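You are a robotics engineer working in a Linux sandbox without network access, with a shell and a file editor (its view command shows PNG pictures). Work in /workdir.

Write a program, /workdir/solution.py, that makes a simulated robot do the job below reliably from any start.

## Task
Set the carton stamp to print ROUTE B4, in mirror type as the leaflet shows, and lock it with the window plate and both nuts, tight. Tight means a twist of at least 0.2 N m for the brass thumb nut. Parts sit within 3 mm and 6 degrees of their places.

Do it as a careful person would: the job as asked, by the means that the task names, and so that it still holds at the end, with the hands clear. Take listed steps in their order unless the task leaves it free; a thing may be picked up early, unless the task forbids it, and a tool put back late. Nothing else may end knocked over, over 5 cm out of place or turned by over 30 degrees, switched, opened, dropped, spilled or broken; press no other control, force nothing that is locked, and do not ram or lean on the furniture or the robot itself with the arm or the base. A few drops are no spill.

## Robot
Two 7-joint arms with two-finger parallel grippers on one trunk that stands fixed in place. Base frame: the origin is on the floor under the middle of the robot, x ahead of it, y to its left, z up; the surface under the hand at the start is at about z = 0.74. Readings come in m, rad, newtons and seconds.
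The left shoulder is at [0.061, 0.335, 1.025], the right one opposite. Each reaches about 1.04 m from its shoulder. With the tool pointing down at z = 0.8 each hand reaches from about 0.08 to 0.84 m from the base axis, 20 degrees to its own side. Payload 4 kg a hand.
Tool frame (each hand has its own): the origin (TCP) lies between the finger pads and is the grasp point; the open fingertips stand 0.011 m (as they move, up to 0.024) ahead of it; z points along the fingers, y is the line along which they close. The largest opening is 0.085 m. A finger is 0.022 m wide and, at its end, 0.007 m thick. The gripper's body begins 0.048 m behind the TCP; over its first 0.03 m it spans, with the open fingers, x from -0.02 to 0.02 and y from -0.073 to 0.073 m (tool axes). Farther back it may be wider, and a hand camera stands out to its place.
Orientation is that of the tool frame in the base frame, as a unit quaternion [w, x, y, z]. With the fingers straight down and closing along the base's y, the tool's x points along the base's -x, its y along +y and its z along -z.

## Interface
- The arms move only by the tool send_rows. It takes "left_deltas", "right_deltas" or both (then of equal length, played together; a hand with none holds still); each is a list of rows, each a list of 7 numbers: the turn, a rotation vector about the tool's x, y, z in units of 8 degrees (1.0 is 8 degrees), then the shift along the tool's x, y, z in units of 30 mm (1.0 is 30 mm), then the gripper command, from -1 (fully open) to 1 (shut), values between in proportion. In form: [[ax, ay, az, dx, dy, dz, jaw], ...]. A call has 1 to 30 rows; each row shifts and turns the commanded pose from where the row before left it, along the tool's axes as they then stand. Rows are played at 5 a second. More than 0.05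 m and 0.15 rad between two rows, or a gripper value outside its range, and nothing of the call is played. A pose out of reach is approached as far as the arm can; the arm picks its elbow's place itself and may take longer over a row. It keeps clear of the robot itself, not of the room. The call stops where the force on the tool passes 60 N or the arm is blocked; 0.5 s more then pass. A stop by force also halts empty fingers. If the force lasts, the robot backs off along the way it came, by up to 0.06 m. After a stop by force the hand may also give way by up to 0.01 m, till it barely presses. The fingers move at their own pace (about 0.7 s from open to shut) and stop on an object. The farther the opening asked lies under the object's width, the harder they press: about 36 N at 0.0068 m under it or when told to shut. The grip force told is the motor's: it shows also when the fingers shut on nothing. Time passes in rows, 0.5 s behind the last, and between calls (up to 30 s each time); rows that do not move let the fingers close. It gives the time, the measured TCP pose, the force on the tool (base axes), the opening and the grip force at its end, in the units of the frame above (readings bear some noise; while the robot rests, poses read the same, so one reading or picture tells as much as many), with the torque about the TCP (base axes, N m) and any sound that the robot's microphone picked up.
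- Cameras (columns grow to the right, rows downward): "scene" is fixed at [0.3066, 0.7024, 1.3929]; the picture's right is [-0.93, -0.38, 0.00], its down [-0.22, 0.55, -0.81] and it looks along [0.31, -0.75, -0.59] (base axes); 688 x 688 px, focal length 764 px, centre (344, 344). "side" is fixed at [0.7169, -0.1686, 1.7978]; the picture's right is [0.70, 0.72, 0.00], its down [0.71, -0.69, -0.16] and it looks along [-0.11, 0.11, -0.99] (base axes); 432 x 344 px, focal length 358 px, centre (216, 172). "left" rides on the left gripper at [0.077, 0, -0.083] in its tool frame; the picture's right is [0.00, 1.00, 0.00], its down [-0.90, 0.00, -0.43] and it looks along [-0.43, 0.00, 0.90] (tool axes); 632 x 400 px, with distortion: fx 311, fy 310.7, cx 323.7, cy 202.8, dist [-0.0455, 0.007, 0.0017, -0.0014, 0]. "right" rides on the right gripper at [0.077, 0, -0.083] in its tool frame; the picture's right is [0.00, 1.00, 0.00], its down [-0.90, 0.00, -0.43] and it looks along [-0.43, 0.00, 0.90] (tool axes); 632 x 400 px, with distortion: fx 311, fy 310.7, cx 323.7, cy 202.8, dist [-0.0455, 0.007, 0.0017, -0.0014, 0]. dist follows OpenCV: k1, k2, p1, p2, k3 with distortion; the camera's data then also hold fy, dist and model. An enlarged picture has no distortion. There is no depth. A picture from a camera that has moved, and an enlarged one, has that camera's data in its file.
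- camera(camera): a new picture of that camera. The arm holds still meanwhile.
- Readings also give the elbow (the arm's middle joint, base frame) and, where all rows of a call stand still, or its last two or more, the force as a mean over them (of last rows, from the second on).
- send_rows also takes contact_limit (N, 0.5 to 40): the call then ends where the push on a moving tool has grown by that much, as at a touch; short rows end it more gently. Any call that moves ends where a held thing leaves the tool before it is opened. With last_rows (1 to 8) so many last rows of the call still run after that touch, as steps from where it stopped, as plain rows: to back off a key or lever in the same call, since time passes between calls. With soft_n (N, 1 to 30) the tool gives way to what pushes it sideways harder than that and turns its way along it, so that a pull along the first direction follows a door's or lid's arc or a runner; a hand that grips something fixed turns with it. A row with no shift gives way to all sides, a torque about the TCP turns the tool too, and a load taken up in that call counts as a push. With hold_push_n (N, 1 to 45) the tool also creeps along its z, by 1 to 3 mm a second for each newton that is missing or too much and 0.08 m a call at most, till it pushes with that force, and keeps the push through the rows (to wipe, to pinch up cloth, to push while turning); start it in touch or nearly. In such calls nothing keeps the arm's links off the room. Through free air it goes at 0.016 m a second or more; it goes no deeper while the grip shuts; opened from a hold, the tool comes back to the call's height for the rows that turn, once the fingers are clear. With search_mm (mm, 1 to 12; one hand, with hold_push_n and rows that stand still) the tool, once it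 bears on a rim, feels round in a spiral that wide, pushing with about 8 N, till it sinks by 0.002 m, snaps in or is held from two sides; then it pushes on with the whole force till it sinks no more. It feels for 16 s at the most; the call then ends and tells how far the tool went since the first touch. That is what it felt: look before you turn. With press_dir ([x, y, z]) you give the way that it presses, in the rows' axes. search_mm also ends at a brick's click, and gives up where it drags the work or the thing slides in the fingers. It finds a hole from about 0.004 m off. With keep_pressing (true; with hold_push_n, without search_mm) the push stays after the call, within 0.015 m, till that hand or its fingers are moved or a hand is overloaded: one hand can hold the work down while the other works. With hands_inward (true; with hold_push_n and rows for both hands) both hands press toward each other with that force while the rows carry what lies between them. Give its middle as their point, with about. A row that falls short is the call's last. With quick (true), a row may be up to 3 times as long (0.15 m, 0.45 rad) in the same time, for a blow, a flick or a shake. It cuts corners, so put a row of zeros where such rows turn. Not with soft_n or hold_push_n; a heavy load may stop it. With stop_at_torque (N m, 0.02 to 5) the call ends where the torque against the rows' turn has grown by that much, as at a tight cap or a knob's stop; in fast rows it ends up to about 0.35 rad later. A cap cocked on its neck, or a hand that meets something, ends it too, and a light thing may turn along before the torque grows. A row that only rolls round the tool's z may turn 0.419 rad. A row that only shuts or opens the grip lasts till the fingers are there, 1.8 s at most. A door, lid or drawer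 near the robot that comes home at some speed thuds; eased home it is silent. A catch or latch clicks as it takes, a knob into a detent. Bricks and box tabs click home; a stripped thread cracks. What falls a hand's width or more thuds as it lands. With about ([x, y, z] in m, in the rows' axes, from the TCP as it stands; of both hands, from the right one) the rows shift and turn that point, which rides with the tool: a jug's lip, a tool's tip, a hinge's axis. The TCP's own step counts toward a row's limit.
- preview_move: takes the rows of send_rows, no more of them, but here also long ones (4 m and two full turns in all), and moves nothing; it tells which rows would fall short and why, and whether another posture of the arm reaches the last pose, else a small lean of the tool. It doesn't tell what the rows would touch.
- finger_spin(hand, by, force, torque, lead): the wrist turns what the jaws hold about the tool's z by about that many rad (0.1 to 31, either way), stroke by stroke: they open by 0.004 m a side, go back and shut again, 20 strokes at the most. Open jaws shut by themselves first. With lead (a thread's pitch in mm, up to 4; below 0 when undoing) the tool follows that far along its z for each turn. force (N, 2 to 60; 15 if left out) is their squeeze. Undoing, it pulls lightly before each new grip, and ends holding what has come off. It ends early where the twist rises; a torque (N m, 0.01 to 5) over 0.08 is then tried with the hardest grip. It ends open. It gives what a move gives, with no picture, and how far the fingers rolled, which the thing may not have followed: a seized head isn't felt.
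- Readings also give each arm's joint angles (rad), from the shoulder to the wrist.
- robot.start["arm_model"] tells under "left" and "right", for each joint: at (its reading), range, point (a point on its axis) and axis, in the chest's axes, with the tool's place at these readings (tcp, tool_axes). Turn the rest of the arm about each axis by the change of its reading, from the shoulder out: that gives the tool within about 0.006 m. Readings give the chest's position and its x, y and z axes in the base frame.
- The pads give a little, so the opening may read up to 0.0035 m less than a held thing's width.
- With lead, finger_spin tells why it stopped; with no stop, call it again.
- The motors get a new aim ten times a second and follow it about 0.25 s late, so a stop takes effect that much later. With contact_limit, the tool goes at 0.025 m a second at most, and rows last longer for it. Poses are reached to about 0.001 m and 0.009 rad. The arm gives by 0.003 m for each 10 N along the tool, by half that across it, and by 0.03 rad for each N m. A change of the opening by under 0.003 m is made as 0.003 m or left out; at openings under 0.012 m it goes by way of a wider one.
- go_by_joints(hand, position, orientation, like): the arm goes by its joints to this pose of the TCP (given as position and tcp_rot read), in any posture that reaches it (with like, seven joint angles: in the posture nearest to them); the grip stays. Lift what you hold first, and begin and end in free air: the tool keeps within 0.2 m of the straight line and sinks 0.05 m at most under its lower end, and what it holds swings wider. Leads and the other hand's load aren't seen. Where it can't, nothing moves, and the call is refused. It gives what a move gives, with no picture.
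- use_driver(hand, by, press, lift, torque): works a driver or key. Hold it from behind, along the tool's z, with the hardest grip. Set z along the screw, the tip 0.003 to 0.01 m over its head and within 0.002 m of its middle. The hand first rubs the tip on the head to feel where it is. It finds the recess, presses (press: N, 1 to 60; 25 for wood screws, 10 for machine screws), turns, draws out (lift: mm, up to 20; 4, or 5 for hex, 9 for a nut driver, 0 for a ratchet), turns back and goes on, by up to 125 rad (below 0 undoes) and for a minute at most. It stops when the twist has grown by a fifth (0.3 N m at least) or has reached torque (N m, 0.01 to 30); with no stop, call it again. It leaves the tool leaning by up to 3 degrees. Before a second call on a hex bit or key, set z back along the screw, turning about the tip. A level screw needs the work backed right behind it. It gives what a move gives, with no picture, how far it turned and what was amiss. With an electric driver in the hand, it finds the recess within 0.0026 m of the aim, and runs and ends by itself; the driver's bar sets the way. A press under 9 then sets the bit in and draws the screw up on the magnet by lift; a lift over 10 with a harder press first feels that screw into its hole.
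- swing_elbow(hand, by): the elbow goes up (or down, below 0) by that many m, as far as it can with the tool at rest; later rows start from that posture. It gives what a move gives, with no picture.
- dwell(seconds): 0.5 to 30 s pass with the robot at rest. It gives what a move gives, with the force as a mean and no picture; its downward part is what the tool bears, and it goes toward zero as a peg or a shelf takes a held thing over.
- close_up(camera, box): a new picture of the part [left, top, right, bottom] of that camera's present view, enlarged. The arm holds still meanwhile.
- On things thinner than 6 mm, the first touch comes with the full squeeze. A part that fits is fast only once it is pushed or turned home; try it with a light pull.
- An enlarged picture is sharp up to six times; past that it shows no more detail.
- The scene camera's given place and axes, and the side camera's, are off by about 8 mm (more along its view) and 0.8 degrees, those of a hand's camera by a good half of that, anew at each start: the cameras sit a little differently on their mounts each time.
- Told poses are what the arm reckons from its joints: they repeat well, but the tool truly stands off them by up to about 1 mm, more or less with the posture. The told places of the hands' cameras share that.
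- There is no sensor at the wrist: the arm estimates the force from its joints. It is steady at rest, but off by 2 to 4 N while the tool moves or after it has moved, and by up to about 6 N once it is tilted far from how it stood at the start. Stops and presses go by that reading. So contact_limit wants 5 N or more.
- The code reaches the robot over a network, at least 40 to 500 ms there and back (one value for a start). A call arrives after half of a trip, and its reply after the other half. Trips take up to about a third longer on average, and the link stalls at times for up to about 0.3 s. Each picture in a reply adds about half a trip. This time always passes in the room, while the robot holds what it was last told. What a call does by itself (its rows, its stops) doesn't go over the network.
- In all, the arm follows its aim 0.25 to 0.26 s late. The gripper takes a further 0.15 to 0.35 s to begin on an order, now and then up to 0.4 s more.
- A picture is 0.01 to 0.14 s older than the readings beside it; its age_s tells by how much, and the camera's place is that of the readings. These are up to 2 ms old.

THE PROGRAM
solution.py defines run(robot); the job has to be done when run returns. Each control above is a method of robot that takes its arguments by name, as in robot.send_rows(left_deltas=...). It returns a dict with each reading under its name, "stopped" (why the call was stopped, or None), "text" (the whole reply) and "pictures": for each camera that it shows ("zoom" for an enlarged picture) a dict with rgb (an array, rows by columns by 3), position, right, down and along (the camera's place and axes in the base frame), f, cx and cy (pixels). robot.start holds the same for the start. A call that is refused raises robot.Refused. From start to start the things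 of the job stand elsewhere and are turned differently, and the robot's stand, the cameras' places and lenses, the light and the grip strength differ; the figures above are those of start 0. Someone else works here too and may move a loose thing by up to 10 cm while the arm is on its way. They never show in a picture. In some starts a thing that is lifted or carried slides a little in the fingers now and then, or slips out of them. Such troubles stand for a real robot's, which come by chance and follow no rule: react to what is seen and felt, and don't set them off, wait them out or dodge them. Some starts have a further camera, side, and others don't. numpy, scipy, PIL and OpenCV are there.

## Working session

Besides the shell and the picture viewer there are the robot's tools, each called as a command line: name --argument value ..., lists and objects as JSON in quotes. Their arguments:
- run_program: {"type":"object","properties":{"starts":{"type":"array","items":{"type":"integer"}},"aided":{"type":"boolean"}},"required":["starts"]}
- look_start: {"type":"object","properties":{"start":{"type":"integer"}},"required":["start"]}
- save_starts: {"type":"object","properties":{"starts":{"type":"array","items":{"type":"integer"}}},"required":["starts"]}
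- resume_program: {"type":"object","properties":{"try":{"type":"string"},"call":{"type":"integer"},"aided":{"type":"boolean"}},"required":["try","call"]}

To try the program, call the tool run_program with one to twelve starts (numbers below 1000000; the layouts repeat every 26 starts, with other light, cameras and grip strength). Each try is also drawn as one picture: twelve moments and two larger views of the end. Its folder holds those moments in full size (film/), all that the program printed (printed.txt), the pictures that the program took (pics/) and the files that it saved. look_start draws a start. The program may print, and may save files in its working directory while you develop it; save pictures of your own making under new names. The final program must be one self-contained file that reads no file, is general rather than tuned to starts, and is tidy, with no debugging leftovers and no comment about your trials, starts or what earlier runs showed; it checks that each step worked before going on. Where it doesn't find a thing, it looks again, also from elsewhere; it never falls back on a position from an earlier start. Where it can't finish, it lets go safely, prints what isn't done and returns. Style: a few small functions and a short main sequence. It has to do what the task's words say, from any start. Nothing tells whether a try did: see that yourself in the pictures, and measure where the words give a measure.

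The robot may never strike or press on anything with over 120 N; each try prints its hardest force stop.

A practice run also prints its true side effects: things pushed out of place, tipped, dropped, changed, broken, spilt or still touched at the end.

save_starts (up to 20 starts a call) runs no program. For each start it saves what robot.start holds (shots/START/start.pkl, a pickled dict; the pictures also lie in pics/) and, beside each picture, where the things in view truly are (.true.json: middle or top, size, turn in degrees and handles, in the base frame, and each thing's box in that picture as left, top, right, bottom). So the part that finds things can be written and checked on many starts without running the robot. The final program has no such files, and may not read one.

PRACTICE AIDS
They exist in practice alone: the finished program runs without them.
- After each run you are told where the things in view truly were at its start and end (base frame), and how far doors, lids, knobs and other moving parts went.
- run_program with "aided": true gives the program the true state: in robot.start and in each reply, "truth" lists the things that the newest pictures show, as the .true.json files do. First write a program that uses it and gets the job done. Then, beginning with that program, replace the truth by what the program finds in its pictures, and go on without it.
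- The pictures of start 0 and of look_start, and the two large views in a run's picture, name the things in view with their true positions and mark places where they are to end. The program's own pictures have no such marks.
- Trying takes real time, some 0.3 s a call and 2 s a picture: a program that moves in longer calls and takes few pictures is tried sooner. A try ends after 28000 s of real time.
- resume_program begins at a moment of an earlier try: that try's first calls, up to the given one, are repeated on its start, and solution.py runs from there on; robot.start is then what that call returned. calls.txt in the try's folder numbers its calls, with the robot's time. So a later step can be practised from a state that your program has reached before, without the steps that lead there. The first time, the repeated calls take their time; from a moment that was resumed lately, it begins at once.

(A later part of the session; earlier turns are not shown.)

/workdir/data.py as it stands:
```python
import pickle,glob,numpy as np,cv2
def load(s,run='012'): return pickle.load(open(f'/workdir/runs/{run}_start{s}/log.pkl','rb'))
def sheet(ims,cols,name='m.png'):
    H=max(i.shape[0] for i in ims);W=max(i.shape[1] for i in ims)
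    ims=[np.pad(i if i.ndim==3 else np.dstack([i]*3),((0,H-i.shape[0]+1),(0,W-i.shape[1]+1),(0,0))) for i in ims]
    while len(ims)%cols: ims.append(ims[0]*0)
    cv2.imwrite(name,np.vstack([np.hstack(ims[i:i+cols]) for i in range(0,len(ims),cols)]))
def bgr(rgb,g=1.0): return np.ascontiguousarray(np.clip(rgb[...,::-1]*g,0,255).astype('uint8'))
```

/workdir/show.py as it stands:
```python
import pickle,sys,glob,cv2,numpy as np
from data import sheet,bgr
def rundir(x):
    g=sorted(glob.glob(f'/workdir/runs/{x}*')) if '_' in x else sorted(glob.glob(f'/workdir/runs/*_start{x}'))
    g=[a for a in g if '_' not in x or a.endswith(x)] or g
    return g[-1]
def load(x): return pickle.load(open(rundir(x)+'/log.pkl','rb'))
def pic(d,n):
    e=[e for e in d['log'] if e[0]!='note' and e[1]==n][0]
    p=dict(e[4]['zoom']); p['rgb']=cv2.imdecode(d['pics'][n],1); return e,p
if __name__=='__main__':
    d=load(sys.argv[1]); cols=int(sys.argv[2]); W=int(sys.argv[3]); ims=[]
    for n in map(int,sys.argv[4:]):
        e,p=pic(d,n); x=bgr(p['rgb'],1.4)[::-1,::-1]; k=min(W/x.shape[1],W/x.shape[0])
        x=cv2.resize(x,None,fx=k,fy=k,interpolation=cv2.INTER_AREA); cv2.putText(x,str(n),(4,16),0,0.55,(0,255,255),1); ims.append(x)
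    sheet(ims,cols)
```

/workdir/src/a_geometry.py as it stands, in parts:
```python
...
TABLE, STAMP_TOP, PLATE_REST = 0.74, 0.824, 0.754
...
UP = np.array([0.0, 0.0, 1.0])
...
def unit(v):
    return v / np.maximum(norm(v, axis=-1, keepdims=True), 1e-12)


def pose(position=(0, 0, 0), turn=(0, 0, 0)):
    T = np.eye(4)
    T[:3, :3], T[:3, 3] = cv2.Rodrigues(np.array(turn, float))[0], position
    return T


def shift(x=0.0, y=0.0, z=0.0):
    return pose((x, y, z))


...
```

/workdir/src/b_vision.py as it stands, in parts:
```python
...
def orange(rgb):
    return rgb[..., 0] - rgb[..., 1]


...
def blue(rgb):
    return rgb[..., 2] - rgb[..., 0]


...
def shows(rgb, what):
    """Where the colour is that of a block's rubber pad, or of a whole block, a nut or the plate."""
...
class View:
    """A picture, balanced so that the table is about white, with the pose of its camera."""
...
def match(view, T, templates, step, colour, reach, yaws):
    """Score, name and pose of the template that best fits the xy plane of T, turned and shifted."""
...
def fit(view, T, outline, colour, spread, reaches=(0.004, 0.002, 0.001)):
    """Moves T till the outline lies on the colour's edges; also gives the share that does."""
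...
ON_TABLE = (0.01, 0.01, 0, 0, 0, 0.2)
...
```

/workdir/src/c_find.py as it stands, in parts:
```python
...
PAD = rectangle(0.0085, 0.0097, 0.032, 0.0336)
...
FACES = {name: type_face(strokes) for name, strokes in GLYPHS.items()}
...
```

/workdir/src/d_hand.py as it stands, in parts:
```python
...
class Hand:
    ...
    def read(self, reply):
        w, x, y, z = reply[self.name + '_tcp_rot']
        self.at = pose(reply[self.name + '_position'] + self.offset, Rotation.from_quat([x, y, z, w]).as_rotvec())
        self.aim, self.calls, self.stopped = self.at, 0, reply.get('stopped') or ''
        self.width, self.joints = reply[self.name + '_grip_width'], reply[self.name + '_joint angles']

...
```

```bash
cd /workdir; cat runs/016_start2/dev.txt | cut -c1-150; echo; cat runs/016_start3/dev.txt | cut -c1-130 | head -120
```

```text
#55 t101 plan R left True 4.24 0.02 6 0 [0.781 0.324 0.758]
#61 t113 seen R (0.001782 0.1389)
#66 t124 gripped R 0.02 [0.242 0.265 0.829]
#67 t124 hold 0.3438 [ 1.  -0.1] -0.1681 cam [-65.3   0.  133.8]
#71 t133 slid 0.4375 2.275
#73 t138 touch [0. 0.] [0.1 0.2 2.4] True
#77 t144 set 0.8724 R (0.0007071 1.644e-14)
#81 t155 seen O (0.002131 0.1498)
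#82 t155 label 0.06235
#82 t155 plan O right True 6.892 0.02 0 0 [ 0.774 -0.18   0.758]
#88 t170 seen O (0.001379 0.01588)
#92 t180 gripped O 0.02 [-0.   0.9 -1.1]
#93 t180 hold 0.7812 [-0.4  0.2] -0.6334 cam [ 71.    0.  123.8]
#97 t192 slid 0.7188 0.6987
#99 t196 touch [0. 0.] [0.031 0.482 0.817] True
#104 t204 set 0.8963 O (0.0005 9.405e-15)
#104 t204 plan U right True 2.175 0.02 6 0 [0.534 0.05  0.758]
#109 t211 seen U (0.000359 0.165)
#113 t221 gripped U 0.02 [ 0.2 -0.5  1.1]
#114 t221 hold 0.5312 [-0.  -0.5] 0.05055 cam [-71.9   0.  133.7]
#118 t231 slid 0.4375 0.6597
#120 t235 touch [0. 0.] [-0.2  0.4  0.6] True
#125 t242 set 0.8523 U (0.0005 9.405e-15)
#125 t242 plan T left True 2.323 0.02 6 0 [0.452 0.063 0.758]
#131 t254 seen T (0.001457 0.07302)
#135 t264 gripped T 0.02 [-0.1  0.4  1.3]
#136 t264 hold 0.75 [1.4 0.2] -0.2739 cam [-93.3  -0.  118. ]
#140 t276 slid 0.375 -7.041
#142 t280 touch [0. 0.] [ 0.2  0.3 -6.9] False
#142 t280 FAILED T does not go into its place
#146 t291 slid 0.2812 -0.8295
#148 t295 touch [0. 0.] [-0.4 -0.3 -7.3] False
#155 t306 strays T ()
#155 t306 plan T right True 3.043 0.02 6 0 [0.451 0.064 0.758]
#161 t321 seen T (0.0009077 0.08874)
#165 t331 gripped T 0.02 [-0.1 -0.2 -0.2]
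#166 t331 hold 0.75 [0.1 0.1] -0.7134 cam [ 81.6   0.  116.4]
#170 t342 slid 0.75 0.4361
#172 t347 touch [0. 0.] [-0.5  0.   0.6] True
#177 t354 set 0.8668 T (0.0005 9.405e-15)
#177 t354 plan E left True 1.556 0.02 0 0 [0.588 0.074 0.758]
#183 t369 seen E (0.0008906 0.1273)
#187 t379 gripped E 0.02 [ 0.5 -0.  -1.1]
#188 t379 hold 0.7188 [-0.9 -0.2] 0.4509 cam [ 71.1   0.  123.4]
#192 t388 slid 0.6875 1.91
#194 t392 touch [0. 0.] [ 0.1 -0.2  1.7] True
#199 t399 set 0.8864 E (0.0005 1.644e-14)
#199 t399 plan B left True 2.134 0.02 0 0 [0.717 0.339 0.758]
#204 t406 seen B (0.001743 0.2424)
#209 t417 gripped B 0.02 [ 0.1 -0.  -0.8]
#210 t417 hold 0.8438 [-1.4 -0.3] -0.05072 cam [ 73.7   0.  123.5]
#214 t424 slid 0.75 1.415
#216 t429 touch [0. 0.] [0.2 0.2 1.6] True
#221 t436 set 0.8673 B (0.0005 1.644e-14)
#221 t436 plan 4 left True 0.935 0.02 6 0 [0.745 0.105 0.758]
#226 t444 seen 4 (0.001168 0.0274)
#232 t455 gripped 4 0.02 [0.051 0.52  0.9  ]
#233 t455 hold 0.6562 [-1.1 -0.3] -0.2838 cam [ 62.   -0.  133.9]
#237 t464 slid 0.7812 2.225
#239 t468 touch [0. 0.] [-0.2 -0.8  1.9] True
#243 t474 set 0.9034 4 (0.0005 1.644e-14)
#243 t474 plan plate left True 2.982 0.046 12.02 0 [0.796 0.069 0.757]
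#247 t481 seen plate (0.001468 0.0331)
#251 t490 gripped plate 0.0464 [ 1.  -0.3  0.7]
#252 t490 hold 0.4375 [-0.2 -1.7] 0.06206 cam [ 61.3 -18.1 108.8]
#256 t497 slid 0.25 -1.88
#258 t502 touch [0. 0.] [ 0.2 -0.3  7.7] True
#265 t516 height -0.5133
#265 t516 plan nut right True 1.144 0.0255 0 0 [ 0.721 -0.191  0.746]
#271 t527 seen nut (0.0008274 0)
#275 t537 gripped nut 0.0257 [-0.5 -0.2 -0.3]
#276 t537 hold 0.9306 [ 0.2 -0.3] 4.762e-18 cam [-54.4  54.4 109.8]
#280 t546 slid 1 -0.904
#282 t550 touch [0. 0.] [ 0.  -0.1 -2. ] True
#284 t608 spin 12.5 12.5 0 0.0383 0.7917 36.07 62.71
#290 t680 spin 12.5 12.5 0 0.0389 1 33.62 62.03
#296 t755 spin 12.5 12.5 0 0.0389 1 31.32 59.84
#302 t800 spin 12.5 4.451 0.06 0.0392 1 30.99 57.92
#308 t836 spin -5.5 -5.498 0 0.0389 0.9861 31.13 60.77
#308 t836 plan nut left True 1.295 0.0255 0 0 [0.737 0.228 0.746]
#315 t848 seen nut (0.001666 0)
#320 t859 gripped nut 0.024 [-0.3  0.1 -0.8]
#321 t859 hold 0.1389 [-0.4  3.2] -1.506e-17 cam [-66.8 -38.6 109.1]
#325 t868 slid 0.8889 1.1
#327 t872 touch [0. 0.] [0.  0.2 0.2] True
#329 t932 spin 12.5 11.69 0 0.0359 0.6111 37.61 62.83
#335 t1005 spin 12.5 12.5 0 0.0359 0.9722 35.28 64.95
#339 t1082 spin 12.5 11.87 0.06 0.0359 0.8889 32.85 62.73
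#345 t1107 spin 12.5 1.885 0.35 0.0392 0.75 32.3 62.03
#352 t1135 spin 12.5 0.89 0.35 0.0392 1 31.29 59.37
#359 t1160 spin 12.5 0.017 0.35 0.0367 1 32.2 60.81
#365 t1172 height -1.112
#372 t1189 height -0.6444

#61 t94 plan R right True 0.3704 0.02 0 0 [0.499 0.23  0.758]
#66 t105 seen R (0.002278 0.2598)
#72 t115 gripped R 0.0201 [-0.7  0.  -0.6]
#73 t115 hold 0.4062 [1.1 0.1] 0.3998 cam [-77.3   0.  123.8]
#77 t123 slid 0.4062 1.421
#79 t126 touch [0. 0.] [0.3 1.  9.7] True
#81 t130 touch [-1.  0.] [ 0.4 -0.1  1.6] True
#85 t136 set 0.8313 R (0.0005 2.697e-15)
#88 t143 seen O (0.002249 0.09728)
#89 t143 label 0.7536
#89 t143 plan O right True 3.157 0.02 18 0 [ 0.745 -0.269  0.758]
#94 t152 seen O (0.0003439 0.06426)
#98 t161 gripped O 0.0201 [0.1 0.2 0. ]
#99 t161 hold 0.8125 [-1. -0.] -0.06393 cam [ 36.9  -0.  146.3]
#103 t169 slid 0.875 -1.476
#105 t173 touch [0. 0.] [ 0.1 -0.3  2.1] True
#109 t179 set 0.9215 O (0 2.697e-15)
#109 t179 plan U right True 1.725 0.02 6 0 [ 0.551 -0.274  0.758]
#114 t188 seen U (0.002176 0.09724)
#118 t197 gripped U 0.0201 [-0.2  0.5 -0. ]
#119 t197 hold 0.5938 [-1.   0.4] -0.1691 cam [ 62.7   0.  132.6]
#123 t206 slid 0.5 -0.3444
#125 t211 touch [0. 0.] [0.4 0.  1.3] True
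#129 t217 set 0.8986 U (0.0005 2.697e-15)
#129 t217 plan T left True 1.613 0.02 12 0 [ 0.591 -0.058  0.758]
#135 t232 seen T (0.0004175 0.5373)
#139 t241 gripped T 0.0201 [-0.2  0.1  0.4]
#140 t241 hold 0.75 [-0.4 -0.4] 0.4217 cam [ 49.8  -0.  140.5]
#144 t249 slid 0.75 -0.3947
#146 t253 touch [0. 0.] [ 0.3  0.  -0.7] False
#146 t253 FAILED T does not go into its place
#151 t262 slid 0.5 0.591
#153 t267 touch [0. 0.] [ 0.8 -0.5  0.2] True
#164 t276 strays T ([0.778 0.452 0.748] [0.848 0.394 0.748] [0.858 0.432 0.748] [0.858 0.508 0.748])
#164 t276 plan T right True 2.175 0.02 12 0 [ 0.593 -0.058  0.758]
#170 t291 seen T (0.002334 0.01876)
#174 t300 gripped T 0.0201 [ 0.5 -0.2 -0.3]
#175 t300 hold 0.6562 [1.8 0.1] -0.2833 cam [-100.2    0.   107.6]
#176 t303 STOP send_rows row 9 (right hand): the held thing left the tool; the commanded pose is now the measured o
#176 t303 LOST T [ 0.583 -0.061  0.93 ]
#187 t313 strays T ([0.778 0.452 0.748] [0.858 0.4   0.748] [0.858 0.432 0.748] [0.858 0.482 0.748] [0.858 0.506 0.748])
#187 t313 plan T left False 6.398 0.018 0 0 [ 0.596 -0.082  0.758]
#192 t325 seen T (0.0005921 0.1236)
#196 t335 gripped T 0.018 [-0.2  0.8 -0.4]
#197 t335 hold 0.25 [-0.6 -0.8] -3.13 cam [ -0.  -76.2 124.2]
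#201 t344 slid 0.5938 0.9669
#203 t348 touch [0. 0.] [-0.197 -0.843  0.785] True
#205 t352 plan T right True 1.086 0.02 6 0 [ 0.44  -0.02   0.758]
#211 t362 seen T (0.002139 0.3011)
#215 t371 gripped T 0.0201 [-0.1 -0.3 -1. ]
#216 t371 hold 0.625 [ 1.4 -0.1] 1.195 cam [-90.7   0.  115.7]
#220 t378 slid 0.4375 1.051
#222 t382 touch [0. 0.] [0.6 0.1 1.2] True
#227 t390 set 0.8424 T (0.001118 2.697e-15)
#227 t390 plan E right True 0.8923 0.02 6 0 [0.556 0.054 0.758]
#232 t396 seen E (0.002018 0.05049)
#236 t405 gripped E 0.0201 [0.493 0.329 0.836]
#237 t405 hold 0.8438 [ 1.1 -0.1] 0.5003 cam [-91.2   0.  117.7]
#241 t412 slid 0.4375 0.7422
#243 t417 touch [0. 0.] [0.6 0.4 0.6] True
#248 t423 set 0.8012 E (0.001118 2.697e-15)
#248 t423 plan B left True 2.826 0.02 30 0 [ 0.845 -0.063  0.758]
#254 t436 seen B (0.0002216 0.2105)
#258 t445 gripped B 0.0201 [ 0.6  0.5 -0.4]
#259 t445 hold 0.8125 [-0.2 -0.1] -0.1366 cam [ 10.4  -0.  153.5]
#263 t454 slid 0.9062 -1.965
#265 t458 touch [0. 0.] [ 0.8 -0.3 -2.4] False
#265 t458 FAILED B does not go into its place
#269 t467 slid 0.875 3.773
#271 t471 touch [0. 0.] [ 1.7 -1.1  1.7] False
#285 t482 strays B ([0.778 0.452 0.748] [0.848 0.38  0.748] [0.856 0.438 0.748] [0.858 0.484 0.748] [0.858 0.52  0.748])
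#285 t482 plan B left True 8.511 0.02 30 0 [ 0.848 -0.064  0.758]
#290 t497 gone B
#302 t509 strays B ([0.778 0.452 0.748] [0.836 0.476 0.748] [0.846 0.384 0.748] [0.858 0.436 0.748] [0.858 0.476 0.748] [0.858 0.5
#302 t509 plan B left True 8.611 0.02 30 0 [ 0.848 -0.064  0.758]
#307 t524 gone B
#318 t536 strays B ([0.778 0.452 0.748] [0.834 0.392 0.748] [0.856 0.438 0.748] [0.858 0.514 0.748] [0.86  0.476 0.748] [0.862 0.3
#318 t536 plan B left True 8.674 0.02 30 0 [ 0.848 -0.064  0.758]
#323 t550 gone B
#336 t562 strays B ([0.778 0.452 0.748] [0.858 0.436 0.748] [0.858 0.51  0.748])
#336 t562 plan B left True 8.616 0.02 30 0 [ 0.848 -0.064  0.758]
#341 t577 gone B
#353 t588 strays B ([0.778 0.452 0.748] [0.856 0.388 0.748] [0.856 0.442 0.748] [0.856 0.51  0.748])
#353 t588 plan B left True 8.672 0.02 30 0 [ 0.848 -0.064  0.758]
#358 t603 gone B
#371 t615 strays B ([0.778 0.452 0.748] [0.858 0.438 0.748] [0.858 0.51  0.748])
#371 t615 plan B left True 8.663 0.02 30 0 [ 0.848 -0.064  0.758]
#376 t630 gone B
#388 t642 strays B ([0.778 0.452 0.748] [0.858 0.432 0.748] [0.858 0.514 0.748] [0.86  0.474 0.748])
#388 t642 plan B left True 8.721 0.02 30 0 [ 0.848 -0.064  0.758]
#393 t657 gone B
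#407 t668 strays B ([0.778 0.452 0.748] [0.832 0.474 0.748] [0.856 0.434 0.748] [0.858 0.484 0.748] [0.858 0.506 0.748])
#407 t668 plan B left True 8.724 0.02 30 0 [ 0.848 -0.064  0.758]
#412 t684 gone B
#425 t696 strays B ([0.778 0.452 0.748] [0.844 0.376 0.748] [0.854 0.478 0.748] [0.856 0.506 0.748] [0.858 0.442 0.748])
#425 t696 plan B left True 8.742 0.02 30 0 [ 0.848 -0.064  0.758]
#430 t712 gone B
#442 t723 strays B ([0.778 0.452 0.748] [0.856 0.476 0.748] [0.858 0.436 0.748] [0.858 0.51  0.748])
#442 t723 plan B left True 8.741 0.02 30 0 [ 0.847 -0.064  0.758]
#447 t738 gone B
#459 t750 strays B ([0.778 0.452 0.748] [0.858 0.438 0.748] [0.858 0.48  0.748] [0.858 0.508 0.748])
#459 t750 plan B left True 8.72 0.02 30 0 [ 0.847 -0.064  0.758]
#464 t765 gone B
#476 t776 strays B ([0.778 0.452 0.748] [0.856 0.432 0.748] [0.856 0.508 0.748])
#476 t776 plan B left True 8.717 0.02 30 0 [ 0.848 -0.064  0.758]
#481 t791 gone B
#492 t803 strays B ([0.778 0.452 0.748] [0.84  0.408 0.748] [0.856 0.452 0.748] [0.856 0.508 0.748])
#492 t803 plan B left True 8.736 0.02 30 0 [ 0.847 -0.064  0.758]
#497 t817 gone B
#509 t829 strays B ([0.778 0.452 0.748] [0.852 0.396 0.748] [0.856 0.432 0.748] [0.858 0.478 0.748] [0.858 0.512 0.748])
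#509 t829 plan B left True 8.762 0.02 30 0 [ 0.848 -0.064  0.758]
#514 t844 gone B
#525 t856 strays B ([0.778 0.452 0.748] [0.854 0.438 0.748] [0.858 0.472 0.748] [0.858 0.512 0.748])
#525 t856 plan B left True 8.727 0.02 30 0 [ 0.847 -0.064  0.758]
#530 t870 gone B
```

```bash
cd /workdir; python - <<'EOF'
from show import *
d=load('016_start3')
print([e[1] for e in d['log'] if e[0]=='close_up' and 150<e[1]<310])
EOF
python show.py 016_start3 3 520 163 289 290 175 262 263
```

```text
[151, 158, 159, 160, 161, 162, 163, 164, 169, 170, 175, 180, 181, 182, 183, 184, 185, 186, 187, 191, 192, 197, 201, 210, 211, 216, 220, 227, 231, 232, 237, 241, 248, 253, 254, 259, 263, 269, 277, 278, 279, 280, 281, 282, 283, 284, 285, 289, 290, 291, 295, 296, 297, 298, 299, 300, 301, 302, 306, 307, 308]Traceback (most recent call last):
  File "/workdir/show.py", line 14, in <module>
    e,p=pic(d,n); x=bgr(p['rgb'],1.4)[::-1,::-1]; k=min(W/x.shape[1],W/x.shape[0])
        ~~~^^^^^
  File "/workdir/show.py", line 10, in pic
    p=dict(e[4]['zoom']); p['rgb']=cv2.imdecode(d['pics'][n],1); return e,p
           ~~~~^^^^^^^^
KeyError: 'zoom'
```

```bash
cd /workdir; python show.py 016_start3 3 520 158 289 290 175 254 263
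```

```text
(no output)
```

View /workdir/m.png

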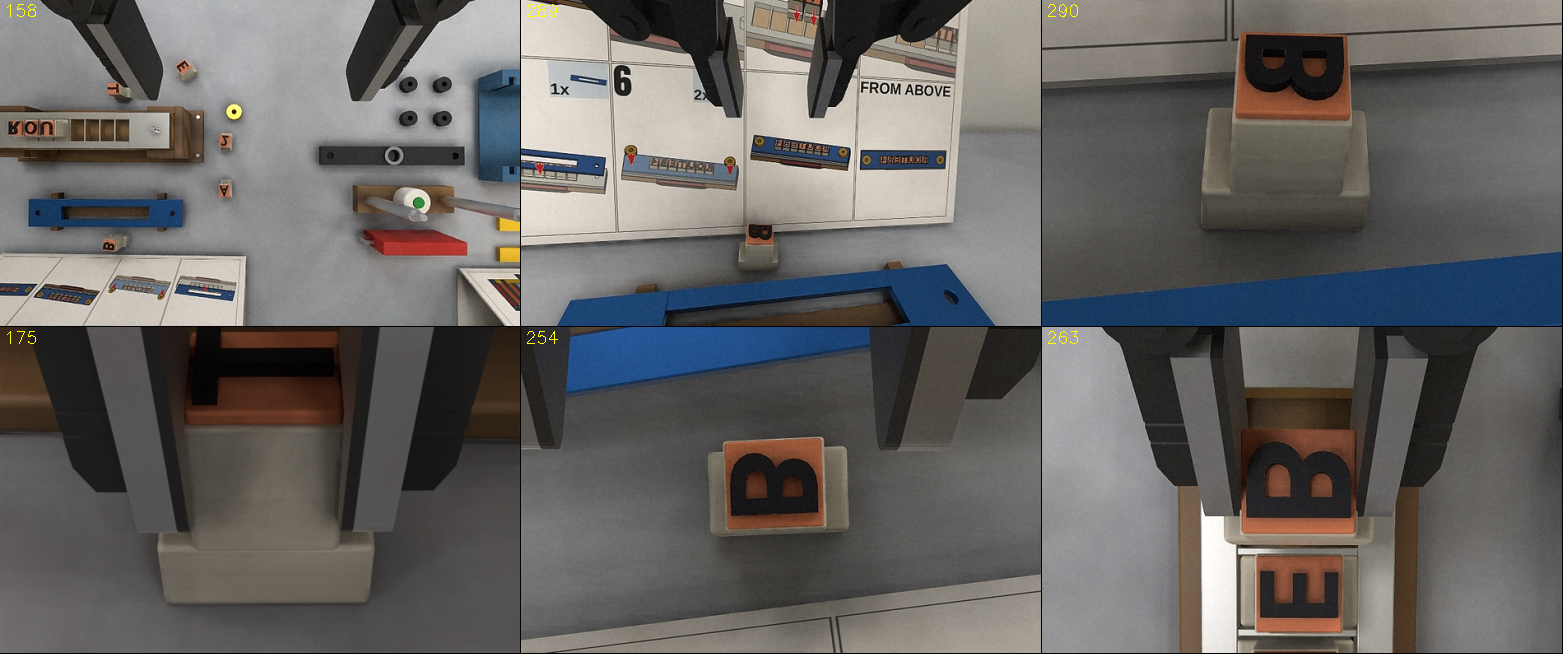

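```bash
cd /workdir; cat > t20.py <<'EOF'
import builtins; builtins.note=lambda *a: print(*a)
import os,sys
src=''.join(open('/workdir/src/'+f).read() for f in sorted(os.listdir('/workdir/src')) if f[0]<'z'); exec(src)
from show import load,pic
def view(d,n):
    e,p=pic(d,n); h=e[2]['camera']; w,c,s=d['cal'][h][:3]; return View(p,w,c)
EOF
cat > t21.py <<'EOF'
from t20 import *
def fb(view, point, floor=TABLE):
    lift = shift(z=0.0348)
    T = match(view, shift(*point[:2], floor) @ lift, FACES, 0.0005, orange, 0.006, range(0, 360, 8))[2]
    for _ in range(2):
        T = fit(view, T @ inv(lift), PAD, orange, ON_TABLE, (0.002, 0.001))[1]
        score, name, T = match(view, T @ lift, FACES, 0.0005, orange, 0.001, (0, 90, 180, 270))
    share, T = fit(view, T @ inv(lift), PAD, orange, ON_TABLE, (0.002, 0.001))
    return name,score,share,T[:3,3], np.degrees(np.arccos(unit(view.pose[:3,3]-T[:3,3]-0.034*UP)[2]))
d=load('016_start3')
for n in (290,307,254): print(fb(view(d,n),np.array([.848,-.064])))
for r in ('016_start3','016_start2'):
  d=load(r)
  for e in d['log']:
    if e[0]=='note' and e[2][0]=='plan': P=e[2][-1]
    if e[0]=='note' and e[2][0]=='seen' and e[2][1] not in('nut','plate'):
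        try: print(fb(view(d,e[1]),P))
        except Exception as x: pass
EOF
python t21.py
```

```text
('B', np.float32(0.71334225), np.float64(1.0), array([ 0.84746624, -0.06336776,  0.74      ]), np.float64(38.599420779116386))
('B', np.float32(0.71590006), np.float64(1.0), array([ 0.84755796, -0.0635017 ,  0.74      ]), np.float64(38.357187627043416))
('B', np.float32(0.9375334), np.float64(1.0), array([ 0.84540408, -0.06234203,  0.74      ]), np.float64(4.403076422995629))
('R', np.float32(0.8924491), np.float64(1.0), array([0.49754004, 0.22860451, 0.74      ]), np.float64(21.116814812220564))
('R', np.float32(0.0), np.float64(0.0), array([0.49110046, 0.22226448, 0.74      ]), np.float64(70.85488112501834))
('O', np.float32(0.93450195), np.float64(1.0), array([ 0.74480012, -0.26890183,  0.74      ]), np.float64(10.1553745563827))
('U', np.float32(0.9241289), np.float64(1.0), array([ 0.54879313, -0.27288513,  0.74      ]), np.float64(16.719527476839534))
('T', np.float32(0.94151455), np.float64(1.0), array([ 0.59171991, -0.05784953,  0.74      ]), np.float64(13.811393840378333))
('T', np.float32(0.8737601), np.float64(0.96875), array([ 0.59104201, -0.05988283,  0.74      ]), np.float64(28.0179178408067))
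('T', np.float32(0.93764323), np.float64(0.75), array([ 0.59512291, -0.08213217,  0.74      ]), np.float64(21.729789847025707))
('T', np.float32(0.91234374), np.float64(1.0), array([ 0.4380397 , -0.02085549,  0.74      ]), np.float64(24.831183223229306))
('E', np.float32(0.89795214), np.float64(1.0), array([0.55478367, 0.05216849, 0.74      ]), np.float64(25.536959643878625))
('B', np.float32(0.9375271), np.float64(1.0), array([ 0.84540405, -0.06234206,  0.74      ]), np.float64(4.403086039482721))
('R', np.float32(0.9232815), np.float64(1.0), array([0.77944522, 0.32293689, 0.74      ]), np.float64(16.836921125829782))
('R', np.float32(0.0), np.float64(0.0), array([0.77298509, 0.31583357, 0.74      ]), np.float64(67.38932218830892))
('O', np.float32(0.92198056), np.float64(1.0), array([ 0.77528881, -0.18014415,  0.74      ]), np.float64(19.340619758999328))
('U', np.float32(0.9320535), np.float64(1.0), array([0.53392571, 0.05006755, 0.74      ]), np.float64(19.49158224197695))
('T', np.float32(0.92492557), np.float64(1.0), array([0.45014288, 0.06273724, 0.74      ]), np.float64(24.872663803241245))
('T', np.float32(0.91488725), np.float64(1.0), array([0.4507549 , 0.06284479, 0.74      ]), np.float64(23.405571565206177))
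('E', np.float32(0.9227826), np.float64(1.0), array([0.58745022, 0.07383228, 0.74      ]), np.float64(19.20100079637049))
('B', np.float32(0.9080259), np.float64(1.0), array([0.7150448 , 0.33821235, 0.74      ]), np.float64(18.896940270416568))
('4', np.float32(0.9180488), np.float64(1.0), array([0.74432561, 0.10520196, 0.74      ]), np.float64(16.098933392839616))
```

```bash
cd /workdir; cat > t22.py <<'EOF'
from t20 import *
from data import sheet
ims=[]
for r,n in (('016_start3',158),('016_start3',164),('016_start3',187),('014_start4',0),('014_start0',0),('014_start5',0)):
    d=load(r)
    if n==0: n=[e[1] for e in d['log'] if e[0]=='close_up' and e[2]['box']==[0,0,632,400]][1]
    v=view(d,n); rgb=v.rgb
    im=(np.clip(rgb/1.6,0,1)*255).astype(np.uint8)[...,::-1].copy()
    m=np.zeros_like(im); m[shows(rgb,'block')]=(255,255,255); m[shows(rgb,'pad')]=(0,128,255); m[shows(rgb,'nut')]=(0,255,255); m[shows(rgb,'plate')]=(255,0,0)
    ims+=[im,m]
    hue=orange(rgb)/np.maximum(-blue(rgb),1e-3); p=(orange(rgb)>0.2)
    print(r,n,rgb.shape,np.histogram(hue[p],np.arange(0.4,1.2,0.05))[0])
sheet([cv2.resize(i,(500,316),interpolation=cv2.INTER_AREA) for i in ims],4)
EOF
python t22.py
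```

```text
016_start3 158 (396, 632, 3) [  16  137  130   33  164  482  942  173   37   35 1740 1847   58   14
   13]
016_start3 164 (396, 632, 3) [   0    0    0    0    0  849 4827  211    5    0  204 3155  177   72
   14]
016_start3 187 (396, 632, 3) [  13    0    0    0    0  794 5226  255   19    0  199 3135  176   77
   29]
014_start4 19 (396, 632, 3) [  16   36   56   20  114  329 1079  300   55   11  325 2371   58   12
    7]
014_start0 19 (396, 632, 3) [  11  214  197   35   95  391  695  199   38   42 1486 1964   52   12
    8]
014_start5 19 (396, 632, 3) [   6  113  130   16  118  394 1015  228   15   28 1282 1977   50    8
    5]
```

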